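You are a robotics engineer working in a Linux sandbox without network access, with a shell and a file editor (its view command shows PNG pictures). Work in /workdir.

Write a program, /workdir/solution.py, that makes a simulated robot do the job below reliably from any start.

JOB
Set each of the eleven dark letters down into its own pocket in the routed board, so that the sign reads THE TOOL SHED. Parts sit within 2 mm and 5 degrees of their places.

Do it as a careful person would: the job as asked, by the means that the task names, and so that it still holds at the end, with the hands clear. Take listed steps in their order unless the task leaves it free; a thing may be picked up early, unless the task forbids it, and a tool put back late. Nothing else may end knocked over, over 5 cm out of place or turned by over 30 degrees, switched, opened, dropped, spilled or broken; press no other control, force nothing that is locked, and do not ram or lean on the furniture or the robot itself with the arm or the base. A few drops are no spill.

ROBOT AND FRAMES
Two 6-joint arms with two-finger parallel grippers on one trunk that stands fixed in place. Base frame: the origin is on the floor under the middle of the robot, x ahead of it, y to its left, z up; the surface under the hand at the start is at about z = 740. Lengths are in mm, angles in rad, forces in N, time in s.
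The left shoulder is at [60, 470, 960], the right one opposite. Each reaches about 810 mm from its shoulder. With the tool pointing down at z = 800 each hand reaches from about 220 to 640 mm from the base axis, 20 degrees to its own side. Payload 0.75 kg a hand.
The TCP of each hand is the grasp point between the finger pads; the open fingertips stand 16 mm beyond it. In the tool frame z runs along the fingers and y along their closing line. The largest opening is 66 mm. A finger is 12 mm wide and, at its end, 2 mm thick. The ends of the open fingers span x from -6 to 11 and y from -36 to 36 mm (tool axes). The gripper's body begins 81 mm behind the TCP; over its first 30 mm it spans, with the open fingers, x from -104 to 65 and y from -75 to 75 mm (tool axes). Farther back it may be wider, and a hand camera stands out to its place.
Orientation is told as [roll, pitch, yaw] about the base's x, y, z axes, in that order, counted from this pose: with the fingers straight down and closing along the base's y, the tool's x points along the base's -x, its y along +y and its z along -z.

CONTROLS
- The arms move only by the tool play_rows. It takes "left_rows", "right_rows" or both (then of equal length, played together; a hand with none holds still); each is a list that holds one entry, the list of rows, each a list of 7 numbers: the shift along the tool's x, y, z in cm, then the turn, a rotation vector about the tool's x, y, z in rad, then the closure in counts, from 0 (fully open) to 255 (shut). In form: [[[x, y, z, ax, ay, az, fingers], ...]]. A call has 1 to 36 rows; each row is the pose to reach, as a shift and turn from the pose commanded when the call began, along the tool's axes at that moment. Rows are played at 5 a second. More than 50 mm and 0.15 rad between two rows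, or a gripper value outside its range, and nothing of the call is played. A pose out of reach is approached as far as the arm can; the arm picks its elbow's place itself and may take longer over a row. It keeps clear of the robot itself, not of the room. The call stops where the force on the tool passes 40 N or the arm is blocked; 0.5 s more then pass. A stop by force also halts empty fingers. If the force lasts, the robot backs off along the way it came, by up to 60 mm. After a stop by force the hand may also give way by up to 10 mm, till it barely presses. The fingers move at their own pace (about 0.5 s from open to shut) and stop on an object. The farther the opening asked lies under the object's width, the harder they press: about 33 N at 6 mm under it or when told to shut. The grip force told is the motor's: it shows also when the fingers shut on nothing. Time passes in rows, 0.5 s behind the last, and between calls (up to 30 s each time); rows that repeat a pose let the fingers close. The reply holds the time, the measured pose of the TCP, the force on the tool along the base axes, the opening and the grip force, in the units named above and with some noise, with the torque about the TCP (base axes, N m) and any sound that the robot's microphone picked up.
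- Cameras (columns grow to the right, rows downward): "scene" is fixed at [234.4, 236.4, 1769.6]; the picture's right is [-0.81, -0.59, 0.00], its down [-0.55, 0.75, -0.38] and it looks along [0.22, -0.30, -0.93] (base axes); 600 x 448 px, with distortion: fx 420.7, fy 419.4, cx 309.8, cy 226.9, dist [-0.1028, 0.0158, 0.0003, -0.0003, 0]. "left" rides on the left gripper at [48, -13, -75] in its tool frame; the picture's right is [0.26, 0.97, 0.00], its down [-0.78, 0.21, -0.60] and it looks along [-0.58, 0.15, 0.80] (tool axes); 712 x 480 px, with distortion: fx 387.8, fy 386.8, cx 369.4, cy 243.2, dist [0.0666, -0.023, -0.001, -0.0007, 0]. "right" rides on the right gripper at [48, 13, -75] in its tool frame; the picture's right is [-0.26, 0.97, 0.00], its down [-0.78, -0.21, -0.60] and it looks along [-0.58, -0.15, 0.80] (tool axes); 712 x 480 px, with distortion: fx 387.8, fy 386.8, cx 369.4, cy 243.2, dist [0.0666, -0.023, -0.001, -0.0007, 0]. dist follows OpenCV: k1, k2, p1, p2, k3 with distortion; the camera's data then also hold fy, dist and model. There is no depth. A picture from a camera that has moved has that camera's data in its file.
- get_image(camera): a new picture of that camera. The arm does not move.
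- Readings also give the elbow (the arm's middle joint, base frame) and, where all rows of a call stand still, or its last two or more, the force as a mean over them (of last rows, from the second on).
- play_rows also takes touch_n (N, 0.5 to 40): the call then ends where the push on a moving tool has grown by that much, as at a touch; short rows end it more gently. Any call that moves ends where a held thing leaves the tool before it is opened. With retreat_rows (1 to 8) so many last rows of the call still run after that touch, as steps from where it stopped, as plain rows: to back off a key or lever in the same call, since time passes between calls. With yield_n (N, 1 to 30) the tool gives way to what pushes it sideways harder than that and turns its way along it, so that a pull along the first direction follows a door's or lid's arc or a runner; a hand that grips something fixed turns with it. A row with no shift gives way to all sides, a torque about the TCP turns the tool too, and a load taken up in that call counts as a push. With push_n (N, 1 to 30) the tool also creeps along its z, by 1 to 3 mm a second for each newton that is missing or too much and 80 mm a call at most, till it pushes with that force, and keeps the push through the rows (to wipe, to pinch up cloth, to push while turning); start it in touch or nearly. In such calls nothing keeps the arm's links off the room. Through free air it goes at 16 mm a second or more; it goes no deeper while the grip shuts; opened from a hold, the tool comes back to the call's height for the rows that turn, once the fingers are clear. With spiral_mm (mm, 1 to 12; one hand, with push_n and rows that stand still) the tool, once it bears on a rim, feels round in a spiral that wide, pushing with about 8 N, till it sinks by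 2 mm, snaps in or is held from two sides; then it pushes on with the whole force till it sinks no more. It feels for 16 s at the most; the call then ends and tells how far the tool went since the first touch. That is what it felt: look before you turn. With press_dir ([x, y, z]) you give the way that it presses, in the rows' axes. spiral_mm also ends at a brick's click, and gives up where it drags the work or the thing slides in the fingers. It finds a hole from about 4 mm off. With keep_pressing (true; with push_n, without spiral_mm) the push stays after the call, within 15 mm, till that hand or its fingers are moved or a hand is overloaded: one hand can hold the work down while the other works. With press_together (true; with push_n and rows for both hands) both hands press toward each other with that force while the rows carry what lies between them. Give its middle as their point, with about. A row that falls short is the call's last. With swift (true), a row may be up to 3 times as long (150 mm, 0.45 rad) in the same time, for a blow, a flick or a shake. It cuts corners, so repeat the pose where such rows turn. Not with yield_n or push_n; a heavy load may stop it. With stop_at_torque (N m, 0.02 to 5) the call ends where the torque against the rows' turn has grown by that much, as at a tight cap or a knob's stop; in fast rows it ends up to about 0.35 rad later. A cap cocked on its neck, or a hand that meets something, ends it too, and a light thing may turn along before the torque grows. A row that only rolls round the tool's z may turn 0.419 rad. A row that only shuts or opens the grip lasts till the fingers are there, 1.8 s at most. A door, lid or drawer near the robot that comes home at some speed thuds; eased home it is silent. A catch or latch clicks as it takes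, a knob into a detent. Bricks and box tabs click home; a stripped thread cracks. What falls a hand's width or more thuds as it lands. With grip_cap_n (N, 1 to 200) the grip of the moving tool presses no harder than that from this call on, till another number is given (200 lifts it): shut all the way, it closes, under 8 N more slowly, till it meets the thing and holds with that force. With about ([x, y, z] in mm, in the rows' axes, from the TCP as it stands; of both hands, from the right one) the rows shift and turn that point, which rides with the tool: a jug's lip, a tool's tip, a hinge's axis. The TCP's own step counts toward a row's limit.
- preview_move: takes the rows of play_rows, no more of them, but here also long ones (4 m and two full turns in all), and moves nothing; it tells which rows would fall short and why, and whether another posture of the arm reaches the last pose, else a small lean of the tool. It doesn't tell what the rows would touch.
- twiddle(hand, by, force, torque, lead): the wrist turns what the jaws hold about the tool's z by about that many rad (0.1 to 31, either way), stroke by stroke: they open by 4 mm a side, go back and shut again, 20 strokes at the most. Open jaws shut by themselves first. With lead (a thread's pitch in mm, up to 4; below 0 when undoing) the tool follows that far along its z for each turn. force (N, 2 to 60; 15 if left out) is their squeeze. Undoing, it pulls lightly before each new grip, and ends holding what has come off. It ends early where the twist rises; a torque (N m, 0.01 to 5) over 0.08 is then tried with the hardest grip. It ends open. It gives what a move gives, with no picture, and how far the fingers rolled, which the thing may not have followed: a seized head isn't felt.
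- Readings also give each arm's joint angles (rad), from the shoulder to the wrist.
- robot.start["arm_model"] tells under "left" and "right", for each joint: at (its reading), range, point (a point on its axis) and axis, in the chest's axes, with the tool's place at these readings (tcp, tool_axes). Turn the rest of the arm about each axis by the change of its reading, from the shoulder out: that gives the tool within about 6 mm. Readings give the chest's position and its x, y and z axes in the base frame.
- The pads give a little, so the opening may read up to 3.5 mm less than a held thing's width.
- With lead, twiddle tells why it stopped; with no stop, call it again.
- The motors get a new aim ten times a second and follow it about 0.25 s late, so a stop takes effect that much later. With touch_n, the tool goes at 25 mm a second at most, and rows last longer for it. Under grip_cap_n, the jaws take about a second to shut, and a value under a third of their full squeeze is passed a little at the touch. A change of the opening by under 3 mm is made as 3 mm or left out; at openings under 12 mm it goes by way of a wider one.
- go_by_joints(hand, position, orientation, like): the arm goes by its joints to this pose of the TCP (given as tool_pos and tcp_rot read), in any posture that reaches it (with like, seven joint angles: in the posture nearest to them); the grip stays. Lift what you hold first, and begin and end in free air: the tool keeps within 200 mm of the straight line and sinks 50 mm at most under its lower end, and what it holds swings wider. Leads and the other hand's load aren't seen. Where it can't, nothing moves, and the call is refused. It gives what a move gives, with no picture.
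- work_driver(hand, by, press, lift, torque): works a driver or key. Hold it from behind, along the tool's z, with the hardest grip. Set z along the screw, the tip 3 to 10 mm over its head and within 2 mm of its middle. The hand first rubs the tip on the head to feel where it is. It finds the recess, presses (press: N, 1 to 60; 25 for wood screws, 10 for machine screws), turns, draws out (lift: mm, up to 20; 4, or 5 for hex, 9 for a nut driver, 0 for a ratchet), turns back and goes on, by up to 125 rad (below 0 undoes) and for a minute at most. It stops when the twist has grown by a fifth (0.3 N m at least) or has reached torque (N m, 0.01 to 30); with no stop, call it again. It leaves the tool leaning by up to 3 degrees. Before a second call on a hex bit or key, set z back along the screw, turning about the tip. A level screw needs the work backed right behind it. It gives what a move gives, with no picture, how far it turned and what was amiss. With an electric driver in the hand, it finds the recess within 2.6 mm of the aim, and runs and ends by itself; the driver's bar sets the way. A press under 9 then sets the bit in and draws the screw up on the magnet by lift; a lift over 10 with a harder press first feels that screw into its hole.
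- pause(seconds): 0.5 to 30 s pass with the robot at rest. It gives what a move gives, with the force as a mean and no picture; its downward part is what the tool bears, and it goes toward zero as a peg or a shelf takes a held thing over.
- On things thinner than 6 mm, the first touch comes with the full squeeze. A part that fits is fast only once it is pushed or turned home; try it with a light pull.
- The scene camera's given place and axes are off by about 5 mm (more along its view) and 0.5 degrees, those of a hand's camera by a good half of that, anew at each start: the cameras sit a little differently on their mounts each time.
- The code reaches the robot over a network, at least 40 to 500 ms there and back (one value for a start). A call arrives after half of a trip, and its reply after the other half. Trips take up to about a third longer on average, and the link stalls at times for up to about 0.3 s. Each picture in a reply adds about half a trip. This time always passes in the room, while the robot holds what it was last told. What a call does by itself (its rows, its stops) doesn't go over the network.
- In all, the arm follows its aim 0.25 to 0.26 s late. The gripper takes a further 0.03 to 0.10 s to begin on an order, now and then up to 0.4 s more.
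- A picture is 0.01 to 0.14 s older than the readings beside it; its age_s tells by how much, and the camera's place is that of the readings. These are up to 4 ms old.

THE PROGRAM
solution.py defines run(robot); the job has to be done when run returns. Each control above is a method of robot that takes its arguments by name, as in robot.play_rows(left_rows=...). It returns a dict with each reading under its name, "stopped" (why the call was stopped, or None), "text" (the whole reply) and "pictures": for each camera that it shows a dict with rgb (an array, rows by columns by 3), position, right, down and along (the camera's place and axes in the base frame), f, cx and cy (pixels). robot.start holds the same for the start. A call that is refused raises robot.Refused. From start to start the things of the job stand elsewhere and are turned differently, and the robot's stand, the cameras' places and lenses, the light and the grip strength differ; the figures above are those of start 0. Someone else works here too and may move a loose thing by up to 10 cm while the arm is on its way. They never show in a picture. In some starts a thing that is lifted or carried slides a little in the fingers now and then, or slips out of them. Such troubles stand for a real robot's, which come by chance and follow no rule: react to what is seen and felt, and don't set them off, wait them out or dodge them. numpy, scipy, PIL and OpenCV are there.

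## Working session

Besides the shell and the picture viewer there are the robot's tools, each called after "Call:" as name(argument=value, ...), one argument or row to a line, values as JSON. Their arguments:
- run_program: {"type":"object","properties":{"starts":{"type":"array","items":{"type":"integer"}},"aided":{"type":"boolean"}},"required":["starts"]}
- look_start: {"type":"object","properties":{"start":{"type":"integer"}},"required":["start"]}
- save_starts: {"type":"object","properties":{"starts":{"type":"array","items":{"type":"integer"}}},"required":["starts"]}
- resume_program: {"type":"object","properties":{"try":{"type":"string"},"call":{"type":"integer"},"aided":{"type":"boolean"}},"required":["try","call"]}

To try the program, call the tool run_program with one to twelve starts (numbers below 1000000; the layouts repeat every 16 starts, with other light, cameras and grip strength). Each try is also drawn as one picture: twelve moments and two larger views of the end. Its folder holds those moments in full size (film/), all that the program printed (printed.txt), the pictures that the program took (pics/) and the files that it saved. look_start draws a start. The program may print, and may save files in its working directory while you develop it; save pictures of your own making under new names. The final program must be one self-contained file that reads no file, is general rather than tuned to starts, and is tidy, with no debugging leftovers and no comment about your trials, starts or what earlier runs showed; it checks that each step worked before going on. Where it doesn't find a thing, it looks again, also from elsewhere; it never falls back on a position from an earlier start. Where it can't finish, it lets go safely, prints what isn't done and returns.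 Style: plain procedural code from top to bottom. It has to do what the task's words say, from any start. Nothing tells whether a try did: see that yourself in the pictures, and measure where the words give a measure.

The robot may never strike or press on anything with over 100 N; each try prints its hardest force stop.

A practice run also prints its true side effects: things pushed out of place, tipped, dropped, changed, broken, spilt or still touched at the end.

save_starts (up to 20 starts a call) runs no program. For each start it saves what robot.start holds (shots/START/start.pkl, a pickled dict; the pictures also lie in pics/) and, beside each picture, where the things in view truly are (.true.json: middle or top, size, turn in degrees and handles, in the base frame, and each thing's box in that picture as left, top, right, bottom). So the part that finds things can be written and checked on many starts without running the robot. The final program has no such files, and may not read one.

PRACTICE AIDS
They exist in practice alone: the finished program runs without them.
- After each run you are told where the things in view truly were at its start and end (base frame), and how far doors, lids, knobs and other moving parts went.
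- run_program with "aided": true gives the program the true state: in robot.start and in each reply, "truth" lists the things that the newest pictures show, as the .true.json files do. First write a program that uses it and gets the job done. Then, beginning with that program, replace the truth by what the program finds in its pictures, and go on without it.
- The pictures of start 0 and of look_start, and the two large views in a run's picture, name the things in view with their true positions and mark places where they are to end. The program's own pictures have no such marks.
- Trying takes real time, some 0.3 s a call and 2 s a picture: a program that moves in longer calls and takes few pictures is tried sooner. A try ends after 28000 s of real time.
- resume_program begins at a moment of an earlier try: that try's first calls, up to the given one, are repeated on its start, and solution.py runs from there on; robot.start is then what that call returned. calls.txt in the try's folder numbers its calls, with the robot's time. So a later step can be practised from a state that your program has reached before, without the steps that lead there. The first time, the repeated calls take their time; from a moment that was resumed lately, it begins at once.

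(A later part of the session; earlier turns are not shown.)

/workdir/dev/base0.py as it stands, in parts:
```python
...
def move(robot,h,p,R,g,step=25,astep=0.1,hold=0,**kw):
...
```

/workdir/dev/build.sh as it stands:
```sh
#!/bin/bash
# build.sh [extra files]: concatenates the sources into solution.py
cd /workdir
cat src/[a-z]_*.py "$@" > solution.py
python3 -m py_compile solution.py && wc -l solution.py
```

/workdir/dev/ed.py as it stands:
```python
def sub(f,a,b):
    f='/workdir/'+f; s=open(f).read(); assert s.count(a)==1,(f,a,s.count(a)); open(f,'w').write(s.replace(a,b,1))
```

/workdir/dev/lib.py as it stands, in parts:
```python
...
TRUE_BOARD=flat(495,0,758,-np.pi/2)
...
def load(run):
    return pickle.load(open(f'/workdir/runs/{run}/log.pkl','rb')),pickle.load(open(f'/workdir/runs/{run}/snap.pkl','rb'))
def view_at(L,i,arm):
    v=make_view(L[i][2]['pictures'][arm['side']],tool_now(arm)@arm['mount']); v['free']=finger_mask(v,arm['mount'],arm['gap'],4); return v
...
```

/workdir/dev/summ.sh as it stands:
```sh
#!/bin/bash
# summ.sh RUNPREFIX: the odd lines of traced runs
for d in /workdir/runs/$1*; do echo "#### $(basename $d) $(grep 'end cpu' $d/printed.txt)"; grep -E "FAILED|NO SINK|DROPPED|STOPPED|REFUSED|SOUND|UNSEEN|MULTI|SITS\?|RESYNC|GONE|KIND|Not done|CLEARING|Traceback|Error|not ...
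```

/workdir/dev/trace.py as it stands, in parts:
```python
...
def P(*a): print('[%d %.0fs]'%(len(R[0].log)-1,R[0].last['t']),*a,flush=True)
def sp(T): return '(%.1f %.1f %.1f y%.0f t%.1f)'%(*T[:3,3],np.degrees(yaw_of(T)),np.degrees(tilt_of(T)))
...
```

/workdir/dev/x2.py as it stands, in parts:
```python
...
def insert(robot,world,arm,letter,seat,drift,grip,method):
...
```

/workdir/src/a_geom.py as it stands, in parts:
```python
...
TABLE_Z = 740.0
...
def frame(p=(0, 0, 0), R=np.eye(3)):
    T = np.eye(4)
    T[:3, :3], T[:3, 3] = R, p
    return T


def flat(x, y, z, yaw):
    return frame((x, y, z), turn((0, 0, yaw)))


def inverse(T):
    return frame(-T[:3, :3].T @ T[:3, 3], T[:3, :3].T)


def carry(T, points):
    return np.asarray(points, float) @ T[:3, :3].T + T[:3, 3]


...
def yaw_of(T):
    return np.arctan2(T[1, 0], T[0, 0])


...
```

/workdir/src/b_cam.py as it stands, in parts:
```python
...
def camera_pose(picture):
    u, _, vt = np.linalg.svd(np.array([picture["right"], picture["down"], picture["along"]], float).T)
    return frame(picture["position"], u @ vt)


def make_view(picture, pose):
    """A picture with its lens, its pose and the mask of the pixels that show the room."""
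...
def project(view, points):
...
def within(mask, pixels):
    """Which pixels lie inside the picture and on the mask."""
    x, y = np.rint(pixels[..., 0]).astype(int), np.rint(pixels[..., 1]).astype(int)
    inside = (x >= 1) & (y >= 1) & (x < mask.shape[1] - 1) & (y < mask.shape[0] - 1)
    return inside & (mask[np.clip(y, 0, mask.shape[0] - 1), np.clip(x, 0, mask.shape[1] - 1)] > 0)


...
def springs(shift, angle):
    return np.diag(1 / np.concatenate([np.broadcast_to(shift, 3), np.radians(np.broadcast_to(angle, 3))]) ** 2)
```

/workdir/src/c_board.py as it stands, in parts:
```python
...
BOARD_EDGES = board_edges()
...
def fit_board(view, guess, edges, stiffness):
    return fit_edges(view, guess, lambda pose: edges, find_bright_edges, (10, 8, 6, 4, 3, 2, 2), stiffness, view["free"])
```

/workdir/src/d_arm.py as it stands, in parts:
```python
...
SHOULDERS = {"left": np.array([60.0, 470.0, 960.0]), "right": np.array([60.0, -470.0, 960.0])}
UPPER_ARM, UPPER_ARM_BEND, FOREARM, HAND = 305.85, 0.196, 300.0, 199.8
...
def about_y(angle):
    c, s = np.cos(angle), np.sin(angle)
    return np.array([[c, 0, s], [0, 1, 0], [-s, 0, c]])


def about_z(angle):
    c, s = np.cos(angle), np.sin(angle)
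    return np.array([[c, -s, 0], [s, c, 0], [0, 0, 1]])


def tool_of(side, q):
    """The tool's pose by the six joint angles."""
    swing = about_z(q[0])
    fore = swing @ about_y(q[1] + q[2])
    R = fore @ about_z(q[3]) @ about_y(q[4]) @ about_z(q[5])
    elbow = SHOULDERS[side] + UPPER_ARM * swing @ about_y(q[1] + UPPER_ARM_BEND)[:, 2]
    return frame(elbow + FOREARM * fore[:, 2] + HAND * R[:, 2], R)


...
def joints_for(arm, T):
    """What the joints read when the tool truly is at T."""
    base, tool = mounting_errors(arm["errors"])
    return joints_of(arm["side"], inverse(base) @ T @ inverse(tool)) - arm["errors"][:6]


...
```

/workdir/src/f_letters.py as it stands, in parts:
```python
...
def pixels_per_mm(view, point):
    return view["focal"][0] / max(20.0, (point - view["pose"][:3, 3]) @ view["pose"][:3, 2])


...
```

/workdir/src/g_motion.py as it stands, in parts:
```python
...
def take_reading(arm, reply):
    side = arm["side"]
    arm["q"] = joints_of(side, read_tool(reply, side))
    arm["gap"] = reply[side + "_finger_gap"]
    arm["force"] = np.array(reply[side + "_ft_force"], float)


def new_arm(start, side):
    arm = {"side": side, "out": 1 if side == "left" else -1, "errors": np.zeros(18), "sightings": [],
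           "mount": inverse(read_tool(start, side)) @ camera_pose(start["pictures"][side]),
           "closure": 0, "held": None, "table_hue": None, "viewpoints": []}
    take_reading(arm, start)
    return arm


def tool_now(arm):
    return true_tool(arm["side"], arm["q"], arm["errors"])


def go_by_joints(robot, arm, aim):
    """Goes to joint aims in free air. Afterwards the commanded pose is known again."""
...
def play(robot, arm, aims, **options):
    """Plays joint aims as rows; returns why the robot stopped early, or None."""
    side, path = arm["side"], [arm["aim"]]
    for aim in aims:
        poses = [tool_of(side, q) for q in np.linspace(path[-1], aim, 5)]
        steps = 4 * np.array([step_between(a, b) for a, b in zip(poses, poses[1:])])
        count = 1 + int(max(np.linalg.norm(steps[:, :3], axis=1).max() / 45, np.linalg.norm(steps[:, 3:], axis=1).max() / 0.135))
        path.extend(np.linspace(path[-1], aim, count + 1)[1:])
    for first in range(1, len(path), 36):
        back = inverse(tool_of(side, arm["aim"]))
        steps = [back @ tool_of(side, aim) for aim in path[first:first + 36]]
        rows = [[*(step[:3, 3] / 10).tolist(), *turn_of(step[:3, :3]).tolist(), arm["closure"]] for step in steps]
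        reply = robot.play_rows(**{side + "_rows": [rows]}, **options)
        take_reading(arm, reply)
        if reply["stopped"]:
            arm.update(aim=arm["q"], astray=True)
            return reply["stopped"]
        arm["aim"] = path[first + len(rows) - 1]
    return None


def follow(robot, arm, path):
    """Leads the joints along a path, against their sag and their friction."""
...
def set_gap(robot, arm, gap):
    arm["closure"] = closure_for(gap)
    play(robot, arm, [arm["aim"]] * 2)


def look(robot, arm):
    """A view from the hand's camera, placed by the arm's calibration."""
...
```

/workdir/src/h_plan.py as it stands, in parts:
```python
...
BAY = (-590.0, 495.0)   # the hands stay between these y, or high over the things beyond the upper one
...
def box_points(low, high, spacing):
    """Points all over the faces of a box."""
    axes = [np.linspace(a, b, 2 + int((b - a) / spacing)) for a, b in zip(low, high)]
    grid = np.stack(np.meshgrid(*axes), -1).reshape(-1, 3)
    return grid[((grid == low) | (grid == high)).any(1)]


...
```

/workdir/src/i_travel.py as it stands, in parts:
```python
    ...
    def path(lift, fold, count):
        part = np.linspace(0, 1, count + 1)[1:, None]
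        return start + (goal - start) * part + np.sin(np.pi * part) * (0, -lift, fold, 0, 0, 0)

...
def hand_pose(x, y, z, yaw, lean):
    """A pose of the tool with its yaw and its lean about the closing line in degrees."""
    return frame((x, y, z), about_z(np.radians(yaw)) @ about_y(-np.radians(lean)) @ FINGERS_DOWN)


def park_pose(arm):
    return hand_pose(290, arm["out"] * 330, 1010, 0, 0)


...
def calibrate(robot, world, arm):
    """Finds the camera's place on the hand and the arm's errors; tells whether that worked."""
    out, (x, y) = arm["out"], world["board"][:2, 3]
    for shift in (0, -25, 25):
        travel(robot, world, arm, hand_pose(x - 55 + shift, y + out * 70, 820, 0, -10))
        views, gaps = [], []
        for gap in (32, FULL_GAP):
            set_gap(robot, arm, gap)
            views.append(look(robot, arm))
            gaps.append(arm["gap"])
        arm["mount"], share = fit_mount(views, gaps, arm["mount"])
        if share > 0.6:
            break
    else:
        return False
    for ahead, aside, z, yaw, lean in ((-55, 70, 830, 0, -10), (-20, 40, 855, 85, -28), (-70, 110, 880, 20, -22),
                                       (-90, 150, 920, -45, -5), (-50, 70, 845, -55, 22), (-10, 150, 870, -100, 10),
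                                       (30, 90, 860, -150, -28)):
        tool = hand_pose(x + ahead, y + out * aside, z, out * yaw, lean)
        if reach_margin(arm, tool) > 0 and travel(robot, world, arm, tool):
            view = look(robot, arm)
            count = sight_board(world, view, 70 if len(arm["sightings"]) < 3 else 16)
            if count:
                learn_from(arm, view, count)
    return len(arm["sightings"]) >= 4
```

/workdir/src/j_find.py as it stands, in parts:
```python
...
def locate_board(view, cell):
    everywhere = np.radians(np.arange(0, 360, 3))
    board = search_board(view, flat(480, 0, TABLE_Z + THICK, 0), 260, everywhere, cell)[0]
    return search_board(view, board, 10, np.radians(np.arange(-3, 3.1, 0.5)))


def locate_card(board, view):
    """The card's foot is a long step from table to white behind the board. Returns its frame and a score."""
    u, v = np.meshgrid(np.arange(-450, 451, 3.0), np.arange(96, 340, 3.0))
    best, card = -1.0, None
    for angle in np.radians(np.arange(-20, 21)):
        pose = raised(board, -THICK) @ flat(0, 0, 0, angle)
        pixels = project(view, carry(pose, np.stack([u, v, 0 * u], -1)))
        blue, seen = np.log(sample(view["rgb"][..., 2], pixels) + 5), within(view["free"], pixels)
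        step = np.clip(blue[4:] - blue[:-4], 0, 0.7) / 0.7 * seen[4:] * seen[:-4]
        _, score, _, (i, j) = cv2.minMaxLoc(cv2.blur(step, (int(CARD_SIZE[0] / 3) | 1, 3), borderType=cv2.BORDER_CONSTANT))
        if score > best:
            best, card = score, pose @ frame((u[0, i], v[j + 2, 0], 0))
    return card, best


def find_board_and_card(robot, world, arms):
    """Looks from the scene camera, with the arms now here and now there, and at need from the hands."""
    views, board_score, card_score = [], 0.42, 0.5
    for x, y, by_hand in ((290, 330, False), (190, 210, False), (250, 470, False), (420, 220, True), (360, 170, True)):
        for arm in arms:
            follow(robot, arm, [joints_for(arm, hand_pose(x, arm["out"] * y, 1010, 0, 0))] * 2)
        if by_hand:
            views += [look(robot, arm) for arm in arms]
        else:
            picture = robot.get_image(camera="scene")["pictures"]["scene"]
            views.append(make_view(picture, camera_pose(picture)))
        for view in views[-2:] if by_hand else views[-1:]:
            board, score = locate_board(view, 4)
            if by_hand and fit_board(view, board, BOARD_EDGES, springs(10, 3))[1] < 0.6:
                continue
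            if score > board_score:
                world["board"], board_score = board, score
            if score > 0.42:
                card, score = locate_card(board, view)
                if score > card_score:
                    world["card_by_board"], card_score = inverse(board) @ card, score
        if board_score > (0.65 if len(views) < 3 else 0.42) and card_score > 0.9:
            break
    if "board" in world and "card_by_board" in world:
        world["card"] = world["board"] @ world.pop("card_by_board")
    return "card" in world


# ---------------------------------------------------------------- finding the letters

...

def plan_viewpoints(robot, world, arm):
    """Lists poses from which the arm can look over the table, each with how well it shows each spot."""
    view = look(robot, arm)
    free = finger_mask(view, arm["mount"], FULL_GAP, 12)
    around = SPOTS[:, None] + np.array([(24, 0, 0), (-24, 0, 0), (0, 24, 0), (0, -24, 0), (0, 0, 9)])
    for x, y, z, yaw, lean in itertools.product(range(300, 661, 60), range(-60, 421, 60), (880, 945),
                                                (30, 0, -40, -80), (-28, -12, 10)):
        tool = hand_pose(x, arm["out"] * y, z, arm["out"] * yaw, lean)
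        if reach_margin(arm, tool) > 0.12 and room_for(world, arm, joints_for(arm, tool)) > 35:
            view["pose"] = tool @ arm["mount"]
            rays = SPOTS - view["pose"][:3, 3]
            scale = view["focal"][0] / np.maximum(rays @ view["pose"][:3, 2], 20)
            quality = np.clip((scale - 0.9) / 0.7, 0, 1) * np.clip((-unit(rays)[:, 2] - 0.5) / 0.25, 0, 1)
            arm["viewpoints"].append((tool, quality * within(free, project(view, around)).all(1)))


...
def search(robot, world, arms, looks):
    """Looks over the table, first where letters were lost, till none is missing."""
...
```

```bash
cd /workdir && python3 - <<'E'
import sys,re; sys.path.insert(0,'dev')
from ed import sub
sub('src/d_arm.py','''def tool_of(side, q):
    """The tool's pose by the six joint angles."""
    swing = about_z(q[0])
    fore = swing @ about_y(q[1] + q[2])
    R = fore @ about_z(q[3]) @ about_y(q[4]) @ about_z(q[5])
    elbow = SHOULDERS[side] + UPPER_ARM * swing @ about_y(q[1] + UPPER_ARM_BEND)[:, 2]
    return frame(elbow + FOREARM * fore[:, 2] + HAND * R[:, 2], R)
''','''def elbow_of(side, q):
    return SHOULDERS[side] + UPPER_ARM * about_z(q[0]) @ about_y(q[1] + UPPER_ARM_BEND)[:, 2]


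def tool_of(side, q):
    """The tool's pose by the six joint angles."""
    fore = about_z(q[0]) @ about_y(q[1] + q[2])
    R = fore @ about_z(q[3]) @ about_y(q[4]) @ about_z(q[5])
    return frame(elbow_of(side, q) + FOREARM * fore[:, 2] + HAND * R[:, 2], R)
''')
s=open('src/j_find.py').read()
a=s.index('def find_board_and_card'); b=s.index('# ---------------------------------------------------------------- finding the letters')
s=s[:a]+'''def arm_shadow(view, side, q):
    """The pixels that an arm covers."""
    mask, tool = np.zeros_like(view["free"]), tool_of(side, q)
    bones = [SHOULDERS[side], elbow_of(side, q), *carry(tool, [(0, 0, -HAND), (0, 0, -100), (0, 0, 0)])]
    for point, radius in zip(np.linspace(bones[:-1], bones[1:], 8).reshape(-1, 3),
                             np.linspace((45, 50, 60, 90), (50, 45, 90, 35), 8).ravel()):
        cv2.circle(mask, project(view, point).astype(int).tolist(), int(radius * pixels_per_mm(view, point)), 1, -1)
    return mask


def out_of_sight(view, arm):
    """Postures of an arm, first those in which it hides least of the table's middle from a view."""
    middle = project(view, box_points((390, -300, TABLE_Z), (750, 300, TABLE_Z), 20))
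    places = [(x, arm["out"] * y) for x, y in ((290, 330), (250, 470), (420, 470), (190, 210), (330, 670), (150, 720))]
    postures = [joints_for(arm, hand_pose(x, y, 1010, 0, 0)) for x, y in places if y > BAY[0]]
    return sorted(postures, key=lambda q: within(arm_shadow(view, arm["side"], q), middle).sum() // 25)


def overviews(robot, arms):
    """Views from the scene camera, with the arms now here and now there, and then from the hands."""
    picture = robot.start["pictures"]["scene"]
    view = make_view(picture, camera_pose(picture))
    for postures in zip(*[out_of_sight(view, arm)[:3] for arm in arms]):
        for arm, q in zip(arms, postures):
            follow(robot, arm, [q, q])
        view = make_view(robot.get_image(camera="scene")["pictures"]["scene"], view["pose"])
        for arm in arms:
            view["free"] &= 1 - arm_shadow(view, arm["side"], arm["q"])
        yield view
    for (x, yaw, lean), arm in itertools.product(((350, -10, 25), (420, -25, 15), (300, 0, 32)), arms):
        follow(robot, arm, [joints_for(arm, hand_pose(x, arm["out"] * 130, 1010, arm["out"] * yaw, lean))] * 2)
        yield look(robot, arm)


def find_board_and_card(robot, world, arms):
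    """Takes the view that shows the two best; tells whether any did."""
    best = 0.0
    for number, view in enumerate(overviews(robot, arms)):
        board, board_score = locate_board(view, 4)
        if board_score < 0.42 or (number > 2 and fit_board(view, board, BOARD_EDGES, springs(10, 3))[1] < 0.6):
            continue
        card, card_score = locate_card(board, view)
        if card_score > max(best, 0.5):
            world["board"], world["card"], best = board, card, card_score
        if best > 0.9 - 0.03 * number:
            break
    return best > 0


'''+s[b:]
open('src/j_find.py','w').write(s)
E
cat > dev/x7.py <<'E'

def make_sign(robot, world, arms):
    for arm in arms:
        go_by_joints(robot, arm, joints_for(arm, park_pose(arm)))
    for n,view in enumerate(overviews(robot,arms)):
        b,s=locate_board(view,4); c,cs=locate_card(b,view); r=flat(495,0,758,-np.pi/2)@inverse(b)@c
        P(n,sp(b),'%.2f %.2f'%(s,fit_board(view,b,BOARD_EDGES,springs(10,3))[1]),sp(r),'%.2f'%cs)
        im=view['rgb'].copy(); im[view['free']==0]*=(1,.5,.5); cv2.imwrite('v%d.png'%n,cv2.resize(im,(500,360))[...,::-1])
    world['letters']=[dict(pocket=k) for k in range(11)]
E
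dev/build.sh dev/trace.py dev/x7.py
```

```text
1806 solution.py
```

Call:
run_program(
  starts=[31,19,30,25],
  aided=true,
)

```text
start 31: the program ran to its end; ended at 35 s after 23 calls; force stops 0; side effects: none; picture: runs/021_start31/film.png
truly, at the start (base frame, mm): t-shaped letter middle [486.0, -279.0, 749.0], turned -97.0 degrees; h-shaped letter middle [413.0, 269.0, 749.0], turned -104.0 degrees; e-shaped letter middle [418.0, -360.0, 749.0], turned -2.0 degrees; t-shaped letter middle [558.0, 334.0, 749.0], turned -161.0 degrees; o-shaped letter middle [647.0, 290.0, 749.0], turned -59.0 degrees; o-shaped letter middle [609.0, -357.0, 749.0], turned -107.0 degrees; l-shaped letter middle [480.0, 381.0, 749.0], turned 89.0 degrees; s-shaped letter middle [354.0, -251.0, 749.0], turned -71.0 degrees; h-shaped letter middle [498.0, -341.0, 749.0], turned -10.0 degrees; e-shaped letter middle [531.0, 263.0, 749.0], turned -107.0 degrees; d-shaped letter middle [651.0, -281.0, 749.0], turned -141.0 degrees; routed sign board middle [495.0, 0.0, 749.0], turned -90.0 degrees
truly, at the end (base frame, mm): t-shaped letter middle [486.0, -279.0, 749.0], turned -97.0 degrees; h-shaped letter middle [413.0, 269.0, 749.0], turned -104.0 degrees; e-shaped letter middle [418.0, -360.0, 749.0], turned -2.0 degrees; t-shaped letter middle [558.0, 334.0, 749.0], turned -161.0 degrees; o-shaped letter middle [647.0, 290.0, 749.0], turned -59.0 degrees; o-shaped letter middle [609.0, -357.0, 749.0], turned -107.0 degrees; l-shaped letter middle [480.0, 381.0, 749.0], turned 89.0 degrees; s-shaped letter middle [354.0, -251.0, 749.0], turned -71.0 degrees; h-shaped letter middle [498.0, -341.0, 749.0], turned -10.0 degrees; e-shaped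 letter middle [531.0, 263.0, 749.0], turned -107.0 degrees; d-shaped letter middle [651.0, -281.0, 749.0], turned -141.0 degrees; routed sign board middle [495.0, 0.0, 749.0], turned -90.0 degrees

start 19: the program ran to its end; ended at 41 s after 23 calls; force stops 0; side effects: none; picture: runs/021_start19/film.png
truly, at the start (base frame, mm): t-shaped letter middle [530.0, -295.0, 749.0], turned -87.0 degrees; h-shaped letter middle [371.0, 287.0, 749.0], turned -110.0 degrees; e-shaped letter middle [374.0, -278.0, 749.0], turned -24.0 degrees; t-shaped letter middle [490.0, 376.0, 749.0], turned 147.0 degrees; o-shaped letter middle [625.0, 288.0, 749.0], turned -59.0 degrees; o-shaped letter middle [625.0, -261.0, 749.0], turned -99.0 degrees; l-shaped letter middle [452.0, 293.0, 749.0], turned 104.0 degrees; s-shaped letter middle [463.0, -264.0, 749.0], turned -81.0 degrees; h-shaped letter middle [655.0, -327.0, 749.0], turned -12.0 degrees; e-shaped letter middle [554.0, 269.0, 749.0], turned -106.0 degrees; d-shaped letter middle [696.0, -240.0, 749.0], turned -159.0 degrees; routed sign board middle [495.0, 0.0, 749.0], turned -90.0 degrees
truly, at the end (base frame, mm): t-shaped letter middle [530.0, -295.0, 749.0], turned -87.0 degrees; h-shaped letter middle [371.0, 287.0, 749.0], turned -110.0 degrees; e-shaped letter middle [374.0, -278.0, 749.0], turned -24.0 degrees; t-shaped letter middle [490.0, 376.0, 749.0], turned 147.0 degrees; o-shaped letter middle [625.0, 288.0, 749.0], turned -59.0 degrees; o-shaped letter middle [625.0, -261.0, 749.0], turned -99.0 degrees; l-shaped letter middle [452.0, 293.0, 749.0], turned 104.0 degrees; s-shaped letter middle [463.0, -264.0, 749.0], turned -81.0 degrees; h-shaped letter middle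 [655.0, -327.0, 749.0], turned -12.0 degrees; e-shaped letter middle [554.0, 269.0, 749.0], turned -106.0 degrees; d-shaped letter middle [696.0, -240.0, 749.0], turned -159.0 degrees; routed sign board middle [495.0, 0.0, 749.0], turned -90.0 degrees

start 30: the program ran to its end; ended at 35 s after 23 calls; force stops 0; side effects: none; picture: runs/021_start30/film.png
truly, at the start (base frame, mm): t-shaped letter middle [435.0, -287.0, 749.0], turned -58.0 degrees; h-shaped letter middle [393.0, 244.0, 749.0], turned -85.0 degrees; e-shaped letter middle [400.0, -376.0, 749.0], turned -3.0 degrees; t-shaped letter middle [569.0, 342.0, 749.0], turned 174.0 degrees; o-shaped letter middle [644.0, 312.0, 749.0], turned -58.0 degrees; o-shaped letter middle [686.0, -356.0, 749.0], turned -103.0 degrees; l-shaped letter middle [370.0, 334.0, 749.0], turned 44.0 degrees; s-shaped letter middle [343.0, -140.0, 749.0], turned -27.0 degrees; h-shaped letter middle [574.0, -383.0, 749.0], turned -15.0 degrees; e-shaped letter middle [550.0, 245.0, 749.0], turned -113.0 degrees; d-shaped letter middle [673.0, -274.0, 749.0], turned -166.0 degrees; routed sign board middle [495.0, 0.0, 749.0], turned -90.0 degrees
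truly, at the end (base frame, mm): t-shaped letter middle [435.0, -287.0, 749.0], turned -58.0 degrees; h-shaped letter middle [393.0, 244.0, 749.0], turned -85.0 degrees; e-shaped letter middle [400.0, -376.0, 749.0], turned -3.0 degrees; t-shaped letter middle [569.0, 342.0, 749.0], turned 174.0 degrees; o-shaped letter middle [644.0, 312.0, 749.0], turned -58.0 degrees; o-shaped letter middle [686.0, -356.0, 749.0], turned -103.0 degrees; l-shaped letter middle [370.0, 334.0, 749.0], turned 44.0 degrees; s-shaped letter middle [343.0, -140.0, 749.0], turned -27.0 degrees; h-shaped letter middle [574.0, -383.0, 749.0], turned -15.0 degrees; e-shaped letter middle [550.0, 245.0, 749.0], turned -113.0 degrees; d-shaped letter middle [673.0, -274.0, 749.0], turned -166.0 degrees; routed sign board middle [495.0, 0.0, 749.0], turned -90.0 degrees

start 25: the program ran to its end; ended at 40 s after 23 calls; force stops 0; side effects: none; picture: runs/021_start25/film.png
truly, at the start (base frame, mm): t-shaped letter middle [526.0, -242.0, 749.0], turned -58.0 degrees; h-shaped letter middle [469.0, 250.0, 749.0], turned -70.0 degrees; e-shaped letter middle [475.0, -340.0, 749.0], turned -4.0 degrees; t-shaped letter middle [449.0, 395.0, 749.0], turned 156.0 degrees; o-shaped letter middle [647.0, 260.0, 749.0], turned -46.0 degrees; o-shaped letter middle [656.0, -381.0, 749.0], turned -91.0 degrees; l-shaped letter middle [354.0, 334.0, 749.0], turned 82.0 degrees; s-shaped letter middle [356.0, -259.0, 749.0], turned -52.0 degrees; h-shaped letter middle [631.0, -289.0, 749.0], turned 44.0 degrees; e-shaped letter middle [559.0, 260.0, 749.0], turned -97.0 degrees; d-shaped letter middle [664.0, -156.0, 749.0], turned -157.0 degrees; routed sign board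 middle [495.0, 0.0, 749.0], turned -90.0 degrees
truly, at the end (base frame, mm): t-shaped letter middle [526.0, -242.0, 749.0], turned -58.0 degrees; h-shaped letter middle [469.0, 250.0, 749.0], turned -70.0 degrees; e-shaped letter middle [475.0, -340.0, 749.0], turned -4.0 degrees; t-shaped letter middle [449.0, 395.0, 749.0], turned 156.0 degrees; o-shaped letter middle [647.0, 260.0, 749.0], turned -46.0 degrees; o-shaped letter middle [656.0, -381.0, 749.0], turned -91.0 degrees; l-shaped letter middle [354.0, 334.0, 749.0], turned 82.0 degrees; s-shaped letter middle [356.0, -259.0, 749.0], turned -52.0 degrees; h-shaped letter middle [631.0, -289.0, 749.0], turned 44.0 degrees; e-shaped letter middle [559.0, 260.0, 749.0], turned -97.0 degrees; d-shaped letter middle [664.0, -156.0, 749.0], turned -157.0 degrees; routed sign board middle [495.0, 0.0, 749.0], turned -90.0 degrees
```

```bash
cd /workdir && for s in 31 19 30 25; do echo $s; grep -E "^\[" runs/021_start$s/printed.txt; done; python3 -c "
import cv2,numpy as np
I=[cv2.imread('runs/021_start31/v%d.png'%k) for k in (0,1,2,3,4,5,6,7,8)]
cv2.imwrite('dev/out.png',np.vstack([np.hstack(I[k:k+3]) for k in (0,3,6)]))"
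```

```text
31
[5 6s] 0 (520.0 -18.0 758.0 y-90 t0.0) 0.64 0.66 (692.7 -199.4 740.0 y-82 t0.0) 0.53
[ WARN:0@5.861] global loadsave.cpp:1063 imwrite_ Unsupported depth image for selected encoder is fallbacked to CV_8U.
[8 11s] 1 (520.0 -18.0 758.0 y-90 t0.0) 0.54 0.63 (688.9 -172.7 740.0 y-82 t0.0) 0.58
[11 17s] 2 (520.0 -18.0 758.0 y-91 t0.0) 0.67 0.66 (694.0 -217.4 740.0 y-83 t0.0) 0.33
[13 21s] 3 (498.6 9.1 758.0 y-92 t0.0) 0.78 0.87 (667.3 -3.0 740.0 y-84 t0.0) 0.64
[15 24s] 4 (458.9 -9.8 758.0 y85 t0.0) 0.42 0.40 (511.6 -261.4 740.0 y-110 t0.0) 0.13
[17 26s] 5 (498.5 9.0 758.0 y-92 t0.0) 0.81 0.91 (679.0 -95.3 740.0 y-83 t0.0) 0.73
[19 28s] 6 (521.0 7.8 758.0 y-94 t0.0) 0.61 0.95 (675.6 61.2 740.0 y-84 t0.0) 0.83
[21 31s] 7 (496.4 7.2 758.0 y-92 t0.0) 0.82 0.85 (666.3 5.9 740.0 y-84 t0.0) 0.93
[23 34s] 8 (466.3 -111.1 758.0 y-94 t0.0) 0.46 0.43 (676.0 110.8 740.0 y-92 t0.0) 0.45
[23 34s] end cpu 6
19
[5 7s] 0 (502.0 -6.0 758.0 y-90 t0.0) 0.84 0.76 (707.1 14.6 740.0 y-95 t0.0) 0.99
[ WARN:0@5.858] global loadsave.cpp:1063 imwrite_ Unsupported depth image for selected encoder is fallbacked to CV_8U.
[8 14s] 1 (502.0 -6.0 758.0 y-90 t0.0) 0.84 0.78 (707.1 14.6 740.0 y-95 t0.0) 0.99
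[11 20s] 2 (502.0 -6.0 758.0 y-90 t0.0) 0.85 0.77 (707.3 17.6 740.0 y-95 t0.0) 0.99
[13 25s] 3 (490.0 22.0 758.0 y-90 t0.0) 0.73 0.92 (688.5 -168.1 740.0 y-96 t0.0) 0.50
[15 28s] 4 (480.0 16.0 758.0 y-91 t0.0) 0.62 0.90 (710.1 152.8 740.0 y-95 t0.0) 0.71
[17 31s] 5 (496.0 20.0 758.0 y-90 t0.0) 0.70 0.95 (710.0 7.6 740.0 y-96 t0.0) 0.77
[19 34s] 6 (480.0 10.0 758.0 y-91 t0.0) 0.80 0.92 (703.6 78.1 740.0 y-95 t0.0) 0.74
[21 37s] 7 (478.0 20.0 758.0 y-90 t0.0) 0.83 0.91 (705.9 35.8 740.0 y-95 t0.0) 0.72
[23 40s] 8 (483.0 19.9 758.0 y-92 t0.0) 0.60 0.87 (700.5 42.3 740.0 y-95 t0.0) 0.81
[23 40s] end cpu 6
30
[5 7s] 0 (490.0 12.0 758.0 y-90 t0.0) 0.87 0.80 (641.8 8.1 740.0 y-88 t0.0) 0.99
[ WARN:0@6.261] global loadsave.cpp:1063 imwrite_ Unsupported depth image for selected encoder is fallbacked to CV_8U.
[8 12s] 1 (490.0 12.0 758.0 y-90 t0.0) 0.87 0.80 (641.8 8.1 740.0 y-88 t0.0) 1.00
[11 17s] 2 (490.0 12.0 758.0 y-90 t0.0) 0.76 0.74 (641.8 8.1 740.0 y-88 t0.0) 1.00
[13 20s] 3 (502.2 2.9 758.0 y-92 t0.0) 0.74 0.94 (648.3 -1.0 740.0 y-87 t0.0) 0.60
[15 24s] 4 (498.4 16.0 758.0 y-86 t0.0) 0.79 0.95 (633.8 151.9 740.0 y-88 t0.0) 0.66
[17 26s] 5 (499.8 -3.0 758.0 y-92 t0.0) 0.80 0.91 (648.1 -0.7 740.0 y-88 t0.0) 0.75
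[19 29s] 6 (494.9 11.6 758.0 y-86 t0.0) 0.85 0.97 (637.4 95.5 740.0 y-89 t0.0) 0.80
[21 32s] 7 (506.4 6.7 758.0 y-92 t0.0) 0.65 0.94 (650.7 11.4 740.0 y-88 t0.0) 0.83
[23 35s] 8 (508.4 17.0 758.0 y-85 t0.0) 0.87 0.94 (645.1 -0.8 740.0 y-88 t0.0) 0.90
[23 35s] end cpu 6
25
[5 8s] 0 (494.0 -14.0 758.0 y-90 t0.0) 0.87 0.79 (713.1 115.7 740.0 y-88 t0.0) 0.97
[ WARN:0@6.834] global loadsave.cpp:1063 imwrite_ Unsupported depth image for selected encoder is fallbacked to CV_8U.
[8 14s] 1 (494.0 -14.0 758.0 y-90 t0.0) 0.87 0.79 (713.1 115.7 740.0 y-88 t0.0) 0.97
[11 19s] 2 (494.0 -14.0 758.0 y-90 t0.0) 0.85 0.80 (713.1 115.7 740.0 y-88 t0.0) 0.97
[13 23s] 3 (651.8 286.0 758.0 y-78 t0.0) 0.31 0.11 (626.8 -299.2 740.0 y-109 t0.0) 0.45
[15 27s] 4 (490.0 -18.0 758.0 y-90 t0.0) 0.84 0.95 (705.1 176.2 740.0 y-87 t0.0) 0.76
[17 30s] 5 (483.0 9.7 758.0 y-96 t0.0) 0.72 0.94 (702.7 -38.4 740.0 y-89 t0.0) 0.61
[19 32s] 6 (496.0 -20.0 758.0 y-90 t0.0) 0.82 0.97 (712.5 114.5 740.0 y-86 t0.0) 0.80
[21 36s] 7 (468.1 97.7 758.0 y82 t0.0) 0.37 0.49 (496.7 464.2 740.0 y-76 t0.0) 0.07
[23 39s] 8 (482.0 -14.0 758.0 y-90 t0.0) 0.77 0.94 (705.4 113.2 740.0 y-87 t0.0) 0.74
[23 39s] end cpu 6
```

View /workdir/dev/out.png

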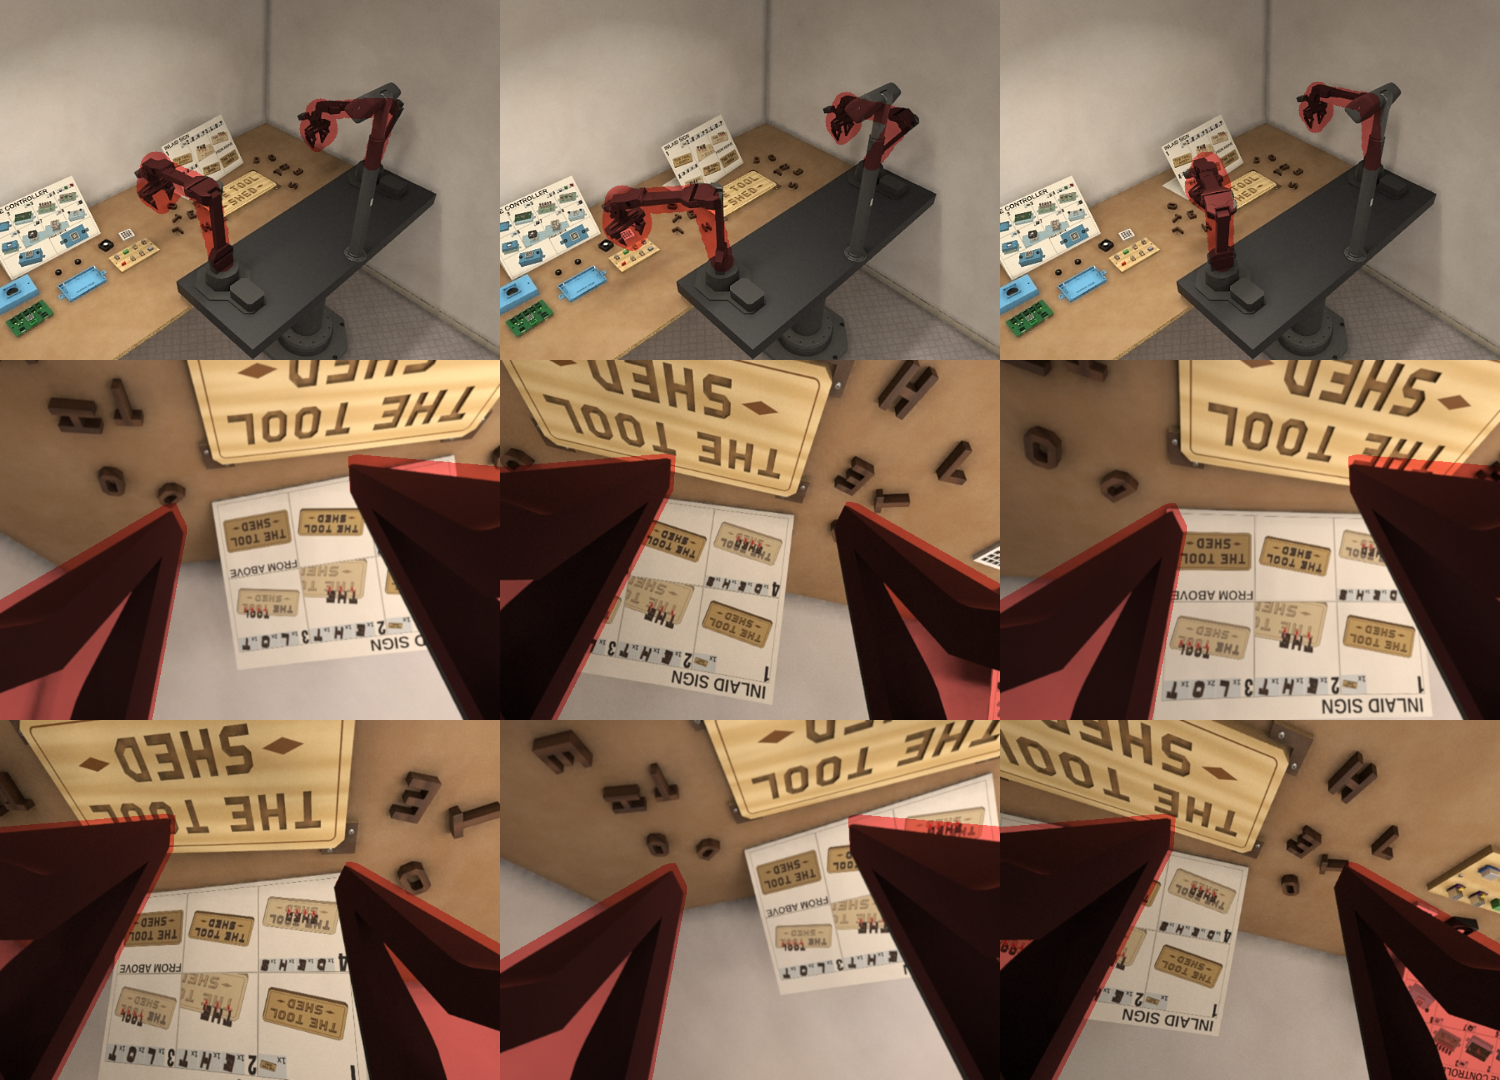

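```bash
cd /workdir && python3 - <<'E'
import sys,re; sys.path.insert(0,'dev')
from ed import sub
sub('src/j_find.py','''        step = np.clip(blue[4:] - blue[:-4], 0, 0.7) / 0.7 * seen[4:] * seen[:-4]
''','''        step = np.where(seen[4:] & seen[:-4], np.clip(blue[4:] - blue[:-4], 0, 0.7) / 0.7, 0.35)
''')
sub('src/j_find.py','max(best, 0.5)','max(best, 0.55)')
sub('src/j_find.py','''    """The card's foot is a long step from table to white behind the board. Returns its frame and a score."""''','''    """The card's foot is a long step from table to white behind the board, which may run on where that is hidden.

    Returns the card's frame and a score.
    """''')
E
cat > dev/s1.py <<'E'
import sys; sys.path.insert(0,'dev')
from lib import *
for run in ('021_start31','021_start25','021_start19'):
  L,S=load(run); arms={s:new_arm(L[0][2],s) for s in('left','right')}; print(run)
  for i,(n,kw,r) in enumerate(L):
    if 'left_tool_pos' in r:
        for a in arms.values(): take_reading(a,r)
    if n=='get_image':
        p=r['pictures'][kw['camera']]; v=make_view(p,camera_pose(p))
        if kw['camera']=='scene':
            for a in arms.values(): v['free']&=1-arm_shadow(v,a['side'],a['q'])
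        else: v=view_at(L,i,arms[kw['camera']])
        b,s=locate_board(v,4); c,cs=locate_card(b,v); c=TRUE_BOARD@inverse(b)@c
        print(i,kw['camera'],'%.2f'%s,c[:2,3],'%.0f %.2f'%(np.degrees(yaw_of(c)),cs))
E
python3 dev/s1.py
```

```text
021_start31
5 scene 0.64 [667.63 -21.18] -82 0.68
8 scene 0.54 [667.63 -21.18] -82 0.70
11 scene 0.67 [665.01 -18.63] -81 0.55
13 right 0.78 [667.26  -3.01] -84 0.77
15 left 0.42 [ 583.37 -110.64] -105 0.38
17 right 0.81 [665.82  11.91] -83 0.82
19 left 0.61 [677.79  40.33] -84 0.89
21 right 0.82 [666.32   5.94] -84 0.95
23 left 0.46 [798.39  98.25] -84 0.61
021_start25
5 scene 0.87 [713.1  115.68] -88 0.97
8 scene 0.87 [713.1  115.68] -88 0.97
11 scene 0.85 [713.1  115.68] -88 0.97
13 right 0.31 [ 653.15 -212.26] -108 0.55
15 left 0.84 [710.09  80.37] -87 0.84
17 right 0.72 [699.87 123.59] -89 0.74
19 left 0.82 [712.55 114.45] -86 0.86
21 right 0.37 [558.21 258.44] -74 0.39
23 left 0.77 [705.37 113.16] -87 0.82
021_start19
5 scene 0.84 [707.08  14.57] -95 0.99
8 scene 0.84 [707.08  14.57] -95 0.99
11 scene 0.85 [707.34  17.56] -95 0.99
13 right 0.73 [709.49  31.75] -96 0.66
15 left 0.62 [699.68  33.29] -95 0.81
17 right 0.70 [712.48  31.44] -96 0.84
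19 left 0.80 [699.94  36.28] -95 0.83
21 right 0.83 [705.92  35.75] -95 0.82
23 left 0.60 [700.46  42.25] -95 0.86
```

```bash
cd /workdir && for s in 25 26 27 28 29 30 35 36; do grep -hE "\] board|calibrated" runs/020_start$s/printed.txt | sed -E "s/^\[[^]]*\] //; s/, '.*//; s/True [0-9]+ \[[^]]*\]//" | tr '\n' ' '; echo; done; grep -n -B7 -A9 "0.38/112" runs/020_start36/printed.txt | cut -c1-250
```

```text
board ('(494.0 -14.0 758.0 y-90 t0.0)' calibrated right  [-12.58  -3.43  -3.6 ] calibrated left  [  4.3  -16.8   -0.07] 
board ('(500.0 18.0 758.0 y-90 t0.0)' calibrated right  [ 4.64 10.34  1.17] calibrated left  [-4.94  9.86 -1.07] 
board ('(496.0 -8.0 758.0 y-90 t0.0)' calibrated right  [  5.04 -11.17   0.66] calibrated left  [ 6.69 -4.37  2.28] 
board ('(484.0 14.0 758.0 y-90 t0.0)' calibrated right  [-6.09 10.7  -2.  ] calibrated left  [-21.11   5.13  -3.79] 
board ('(496.0 -10.0 758.0 y-90 t0.0)' calibrated right  [ -4.26 -11.32  -1.6 ] calibrated left  [  1.31 -12.4   -0.77] 
board ('(490.0 12.0 758.0 y-90 t0.0)' calibrated right  [ 0.09  7.57 -0.22] calibrated left  [-10.93  12.36   2.32] 
board ('(502.0 4.0 758.0 y-90 t0.0)' calibrated right  [10.23  4.78 -1.93] calibrated left  [-3.07  1.64  0.05] 
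board ('(484.0 -12.0 758.0 y-90 t0.0)' calibrated right  [-19.01 -12.6    0.12] calibrated left  [-11.85 -12.63  -0.88] 
61-[162 323s]   hold ['0.59/99', '0.60/96']  [-0.14  0.03  0.32] [-0.05  0.14 -0.1 ] TRUE o d[-0.4  0.3 -0.3] y90.0 t1
62-[164 329s]   sank 2 -0.7,-1.4,8.2 -0.5,-0.6,-0.1 rot [-0.38  0.4   0.01]
63-[168 333s]   sits O 0.74 slant 6 TRUE o d[-1. -0.  0.] y90.0 t0
64-[168 333s] == pocket 5 O 1 ('right', '(751.2 -300.0 748.7 y94 t0.1)', ((0, 0), 270), 32, 'lean 48', 'cost 12.3', 'STAGE (324.0 -82.0 749.0 y180 t0.0)') 0.7s
65-[170 341s]   observe right (742.9 -302.9 796.8 y-167 t131.1) 0.3s  puzzles [[899, -315], [899, -261]]
66-[176 349s]   pinch off [1.51 0.02 2.85] [ 0.12 -0.07 -0.23]
67-[177 351s]   picked gap 31.0 grip 26.8
68:[179 358s]   hold ['0.38/112', '0.34/113'] MULTI 0.50 [0.01 0.57 1.69] [ 0.28 -1.07  0.45] TRUE o d[ 1.5 -5.8  1.7] y12.0 t1
69-[179 358s]   observe right (324.9 -89.9 796.9 y-80 t131.6) 0.0s  puzzles []
70-[184 366s]   set down O (323.2 -81.6 749.0 y180 t0.0)
71-[184 366s] == pocket 5 O 1 ('right', '(323.2 -81.6 749.0 y180 t0.0)', ((0, 0), 90), 32, 'lean 12', 'cost 1.8', 'direct') 0.1s
72-[186 374s]   observe right (325.2 -86.9 796.4 y90 t167.9) 0.2s +O(324.4 -86.8 748.5 y11 t0.1) s3.0 TRUE o d[ 0.6 -0.2  0.5] y12.0 t0; GONE O(323.2 -81.6 749.0 y180 t0.0) puzzles []
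73-[188 378s]   pinch off [1.94 1.3  0.11] [ 0.28 -0.27  0.05]
74-[189 380s]   picked gap 31.0 grip 26.9
75-[190 380s]   hold ['0.69/128', '0.70/128']  [ 0.28 -0.14 -1.35] [-0.28 -1.19 -0.4 ] TRUE o d[-0.2 -0.1  0.3] y12.0 t0
76-[193 390s]   hold ['0.59/88', '0.65/92']  [-0.42  0.1   0.72] [-0.08 -0.99 -0.36] TRUE o d[-0.3  0.2  1.4] y-90.0 t1
77-[197 402s]   sank 4 0.6,-0.4,9.4 1.9,-0.4,4.7 0.6,-1.0,4.7 -0.4,-0.5,-0.4 rot [0.04 0.67 0.41]
```

```bash
cd /workdir && python3 - <<'E'
import sys,re; sys.path.insert(0,'dev')
from ed import sub
s=open('src/j_find.py').read()
a=s.index('def find_board_and_card'); b=s.index('# ---------------------------------------------------------------- finding the letters')
s=s[:a]+'''def find_board_and_card(robot, world, arms):
    """Takes the board from the first view that shows it, and the card from the best; tells whether both were found."""
    best = 0.55
    for number, view in enumerate(overviews(robot, arms)):
        board, score = locate_board(view, 4)
        if score < 0.5 or (number > 2 and fit_board(view, board, BOARD_EDGES, springs(10, 3))[1] < 0.6):
            continue
        world.setdefault("board", board)
        card, score = locate_card(board, view)
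        if score > best:
            world["card"], best = world["board"] @ inverse(board) @ card, score
        if best > 0.93 - 0.02 * number:
            break
    return "card" in world


'''+s[b:]
open('src/j_find.py','w').write(s)
sub('src/i_travel.py','''    return len(arm["sightings"]) >= 4
''','''    return len(arm["sightings"]) >= 4


def anchor(world, arms):
    """Shifts the board and the card to where the two arms find them, which is truer than the first sight."""
    back = frame(np.mean([arm["errors"][6:9] for arm in arms], 0) * (-1, -1, 0))
    world["board"], world["card"] = back @ world["board"], back @ world["card"]
    for arm in arms:
        arm["errors"][6:9] += back[:3, 3]
        arm["sightings"] = [(q, back @ seen, sigma) for q, seen, sigma in arm["sightings"]]
''')
sub('src/z_main.py','''            return
        plan_viewpoints(robot, world, arm)
''','''            return
    anchor(world, arms)
    for arm in arms:
        plan_viewpoints(robot, world, arm)
''')
E
cat > dev/v2.py <<'E'
import re,sys,glob,numpy as np
for d in sorted(sum([glob.glob('runs/%s*'%a) for a in sys.argv[1:]],[])):
    o=[];prev=''
    for l in open(d+'/printed.txt'):
        m=re.search(r'\[(\d+) \d+s\]\s+hold .*\[([^\]]*)\] \[([^\]]*)\] TRUE (\w)',l)
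        if m:
            a=np.array(m[2].split(),float); b=np.array(m[3].split(),float)
            if np.linalg.norm(a)>2.8 or np.abs(b).max()>3.5: o.append('%s%s:%s(%.1f,%.1f|%.0f)'%('P' if 'picked' in prev else 'N' if 'SINK' in prev else '',m[1],m[4],a[0],a[2],b[1]))
        if l.strip(): prev=l
    print(d[5:],' '.join(o))
E
python3 dev/v2.py 017 020
```

```text
017_start16 P229:l(-0.6,4.3|-3) 325:d(0.4,-1.7|-5) 408:d(-0.2,4.5|1)
017_start17 70:t(-0.7,4.3|1) 87:h(-1.2,3.9|-4) 106:e(-2.0,4.2|-5) P380:d(-3.2,-0.1|0)
017_start18 
017_start19 
017_start21 80:t(0.4,-4.1|-5) N140:t(-1.0,3.0|-1) 182:h(-0.8,1.2|-4)
017_start22 N184:o(-0.0,-1.2|-7)
017_start23 84:h(-0.2,4.9|-1) P315:d(-2.5,1.4|-1) N375:d(2.0,3.8|-0)
017_start24 74:t(-0.8,4.8|0)
020_start25 96:h(-0.8,1.1|-4)
020_start26 
020_start27 
020_start28 139:o(-1.3,1.4|-4) 233:h(-1.1,3.5|1)
020_start29 254:d(0.3,-1.3|-4)
020_start30 
020_start31 
020_start32 P129:o(1.3,2.7|0)
020_start33 85:h(-0.8,4.1|-3) 133:o(0.6,0.0|5)
020_start34 
020_start35 
020_start36 
```

```bash
cd /workdir && python3 - <<'E'
import sys,re; sys.path.insert(0,'dev')
from ed import sub
sub('src/g_motion.py','''        if reply["stopped"]:
            arm.update(aim=arm["q"], astray=True)
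''','''        if reply["stopped"]:
            if arm["held"]:
                take_reading(arm, robot.pause(seconds=0.5))
            arm.update(aim=arm["q"], astray=True)
''')
E
cat > dev/x8.py <<'E'

DR={'n':0,'armed':False,'rng':None,'done':set()}
_follow=follow; _sip=set_into_pocket
def set_into_pocket(robot,world,arms,move):
    if DR['rng'] is None: DR['rng']=np.random.default_rng(int(abs(robot.start['left_tool_pos'][0]*100+robot.start['pictures']['scene']['position'][0]*10)))
    DR['armed']=move['pocket'] not in DR['done'] and DR['rng'].random()<DROP_P and DR['n']<DROP_N
    DR['done'].add(move['pocket'])
    _sip(robot,world,arms,move); DR['armed']=False
def follow(robot,arm,path):
    if DR['armed'] and arm['held'] and len(path)>4:
        DR['armed']=False; DR['n']+=1
        k=max(1,int(len(path)*DR['rng'].uniform(*DROP_AT))); _follow(robot,arm,path[:k])
        kind=arm['held']['kind']; at=tool_now(arm)@arm['held']['hold']
        set_gap(robot,arm,arm['gap']+7); robot.pause(seconds=0.5); set_gap(robot,arm,0)
        robot.get_image(camera='scene')
        t=min((t for t in robot.truth if t['name'].startswith(kind.lower()+'-shaped')),key=lambda t:np.linalg.norm(np.array(t['centre'])-at[:3,3]),default=None)
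        P('TESTDROP',kind,sp(at),t and (t['centre'],t['yaw'],t['tilt']),'gap',arm['gap'])
        arm.update(aim=arm['q']) if False else None
        return 'dropped'
    return _follow(robot,arm,path)
E
(cat dev/x8.py; echo "DROP_P,DROP_N,DROP_AT=0.5,6,(0.3,1.0)") > dev/x8a.py
sed -i 's/DROPPED|/DROPPED|TESTDROP|/' dev/summ.sh
dev/build.sh dev/trace.py dev/x8a.py
```

```text
1835 solution.py
```

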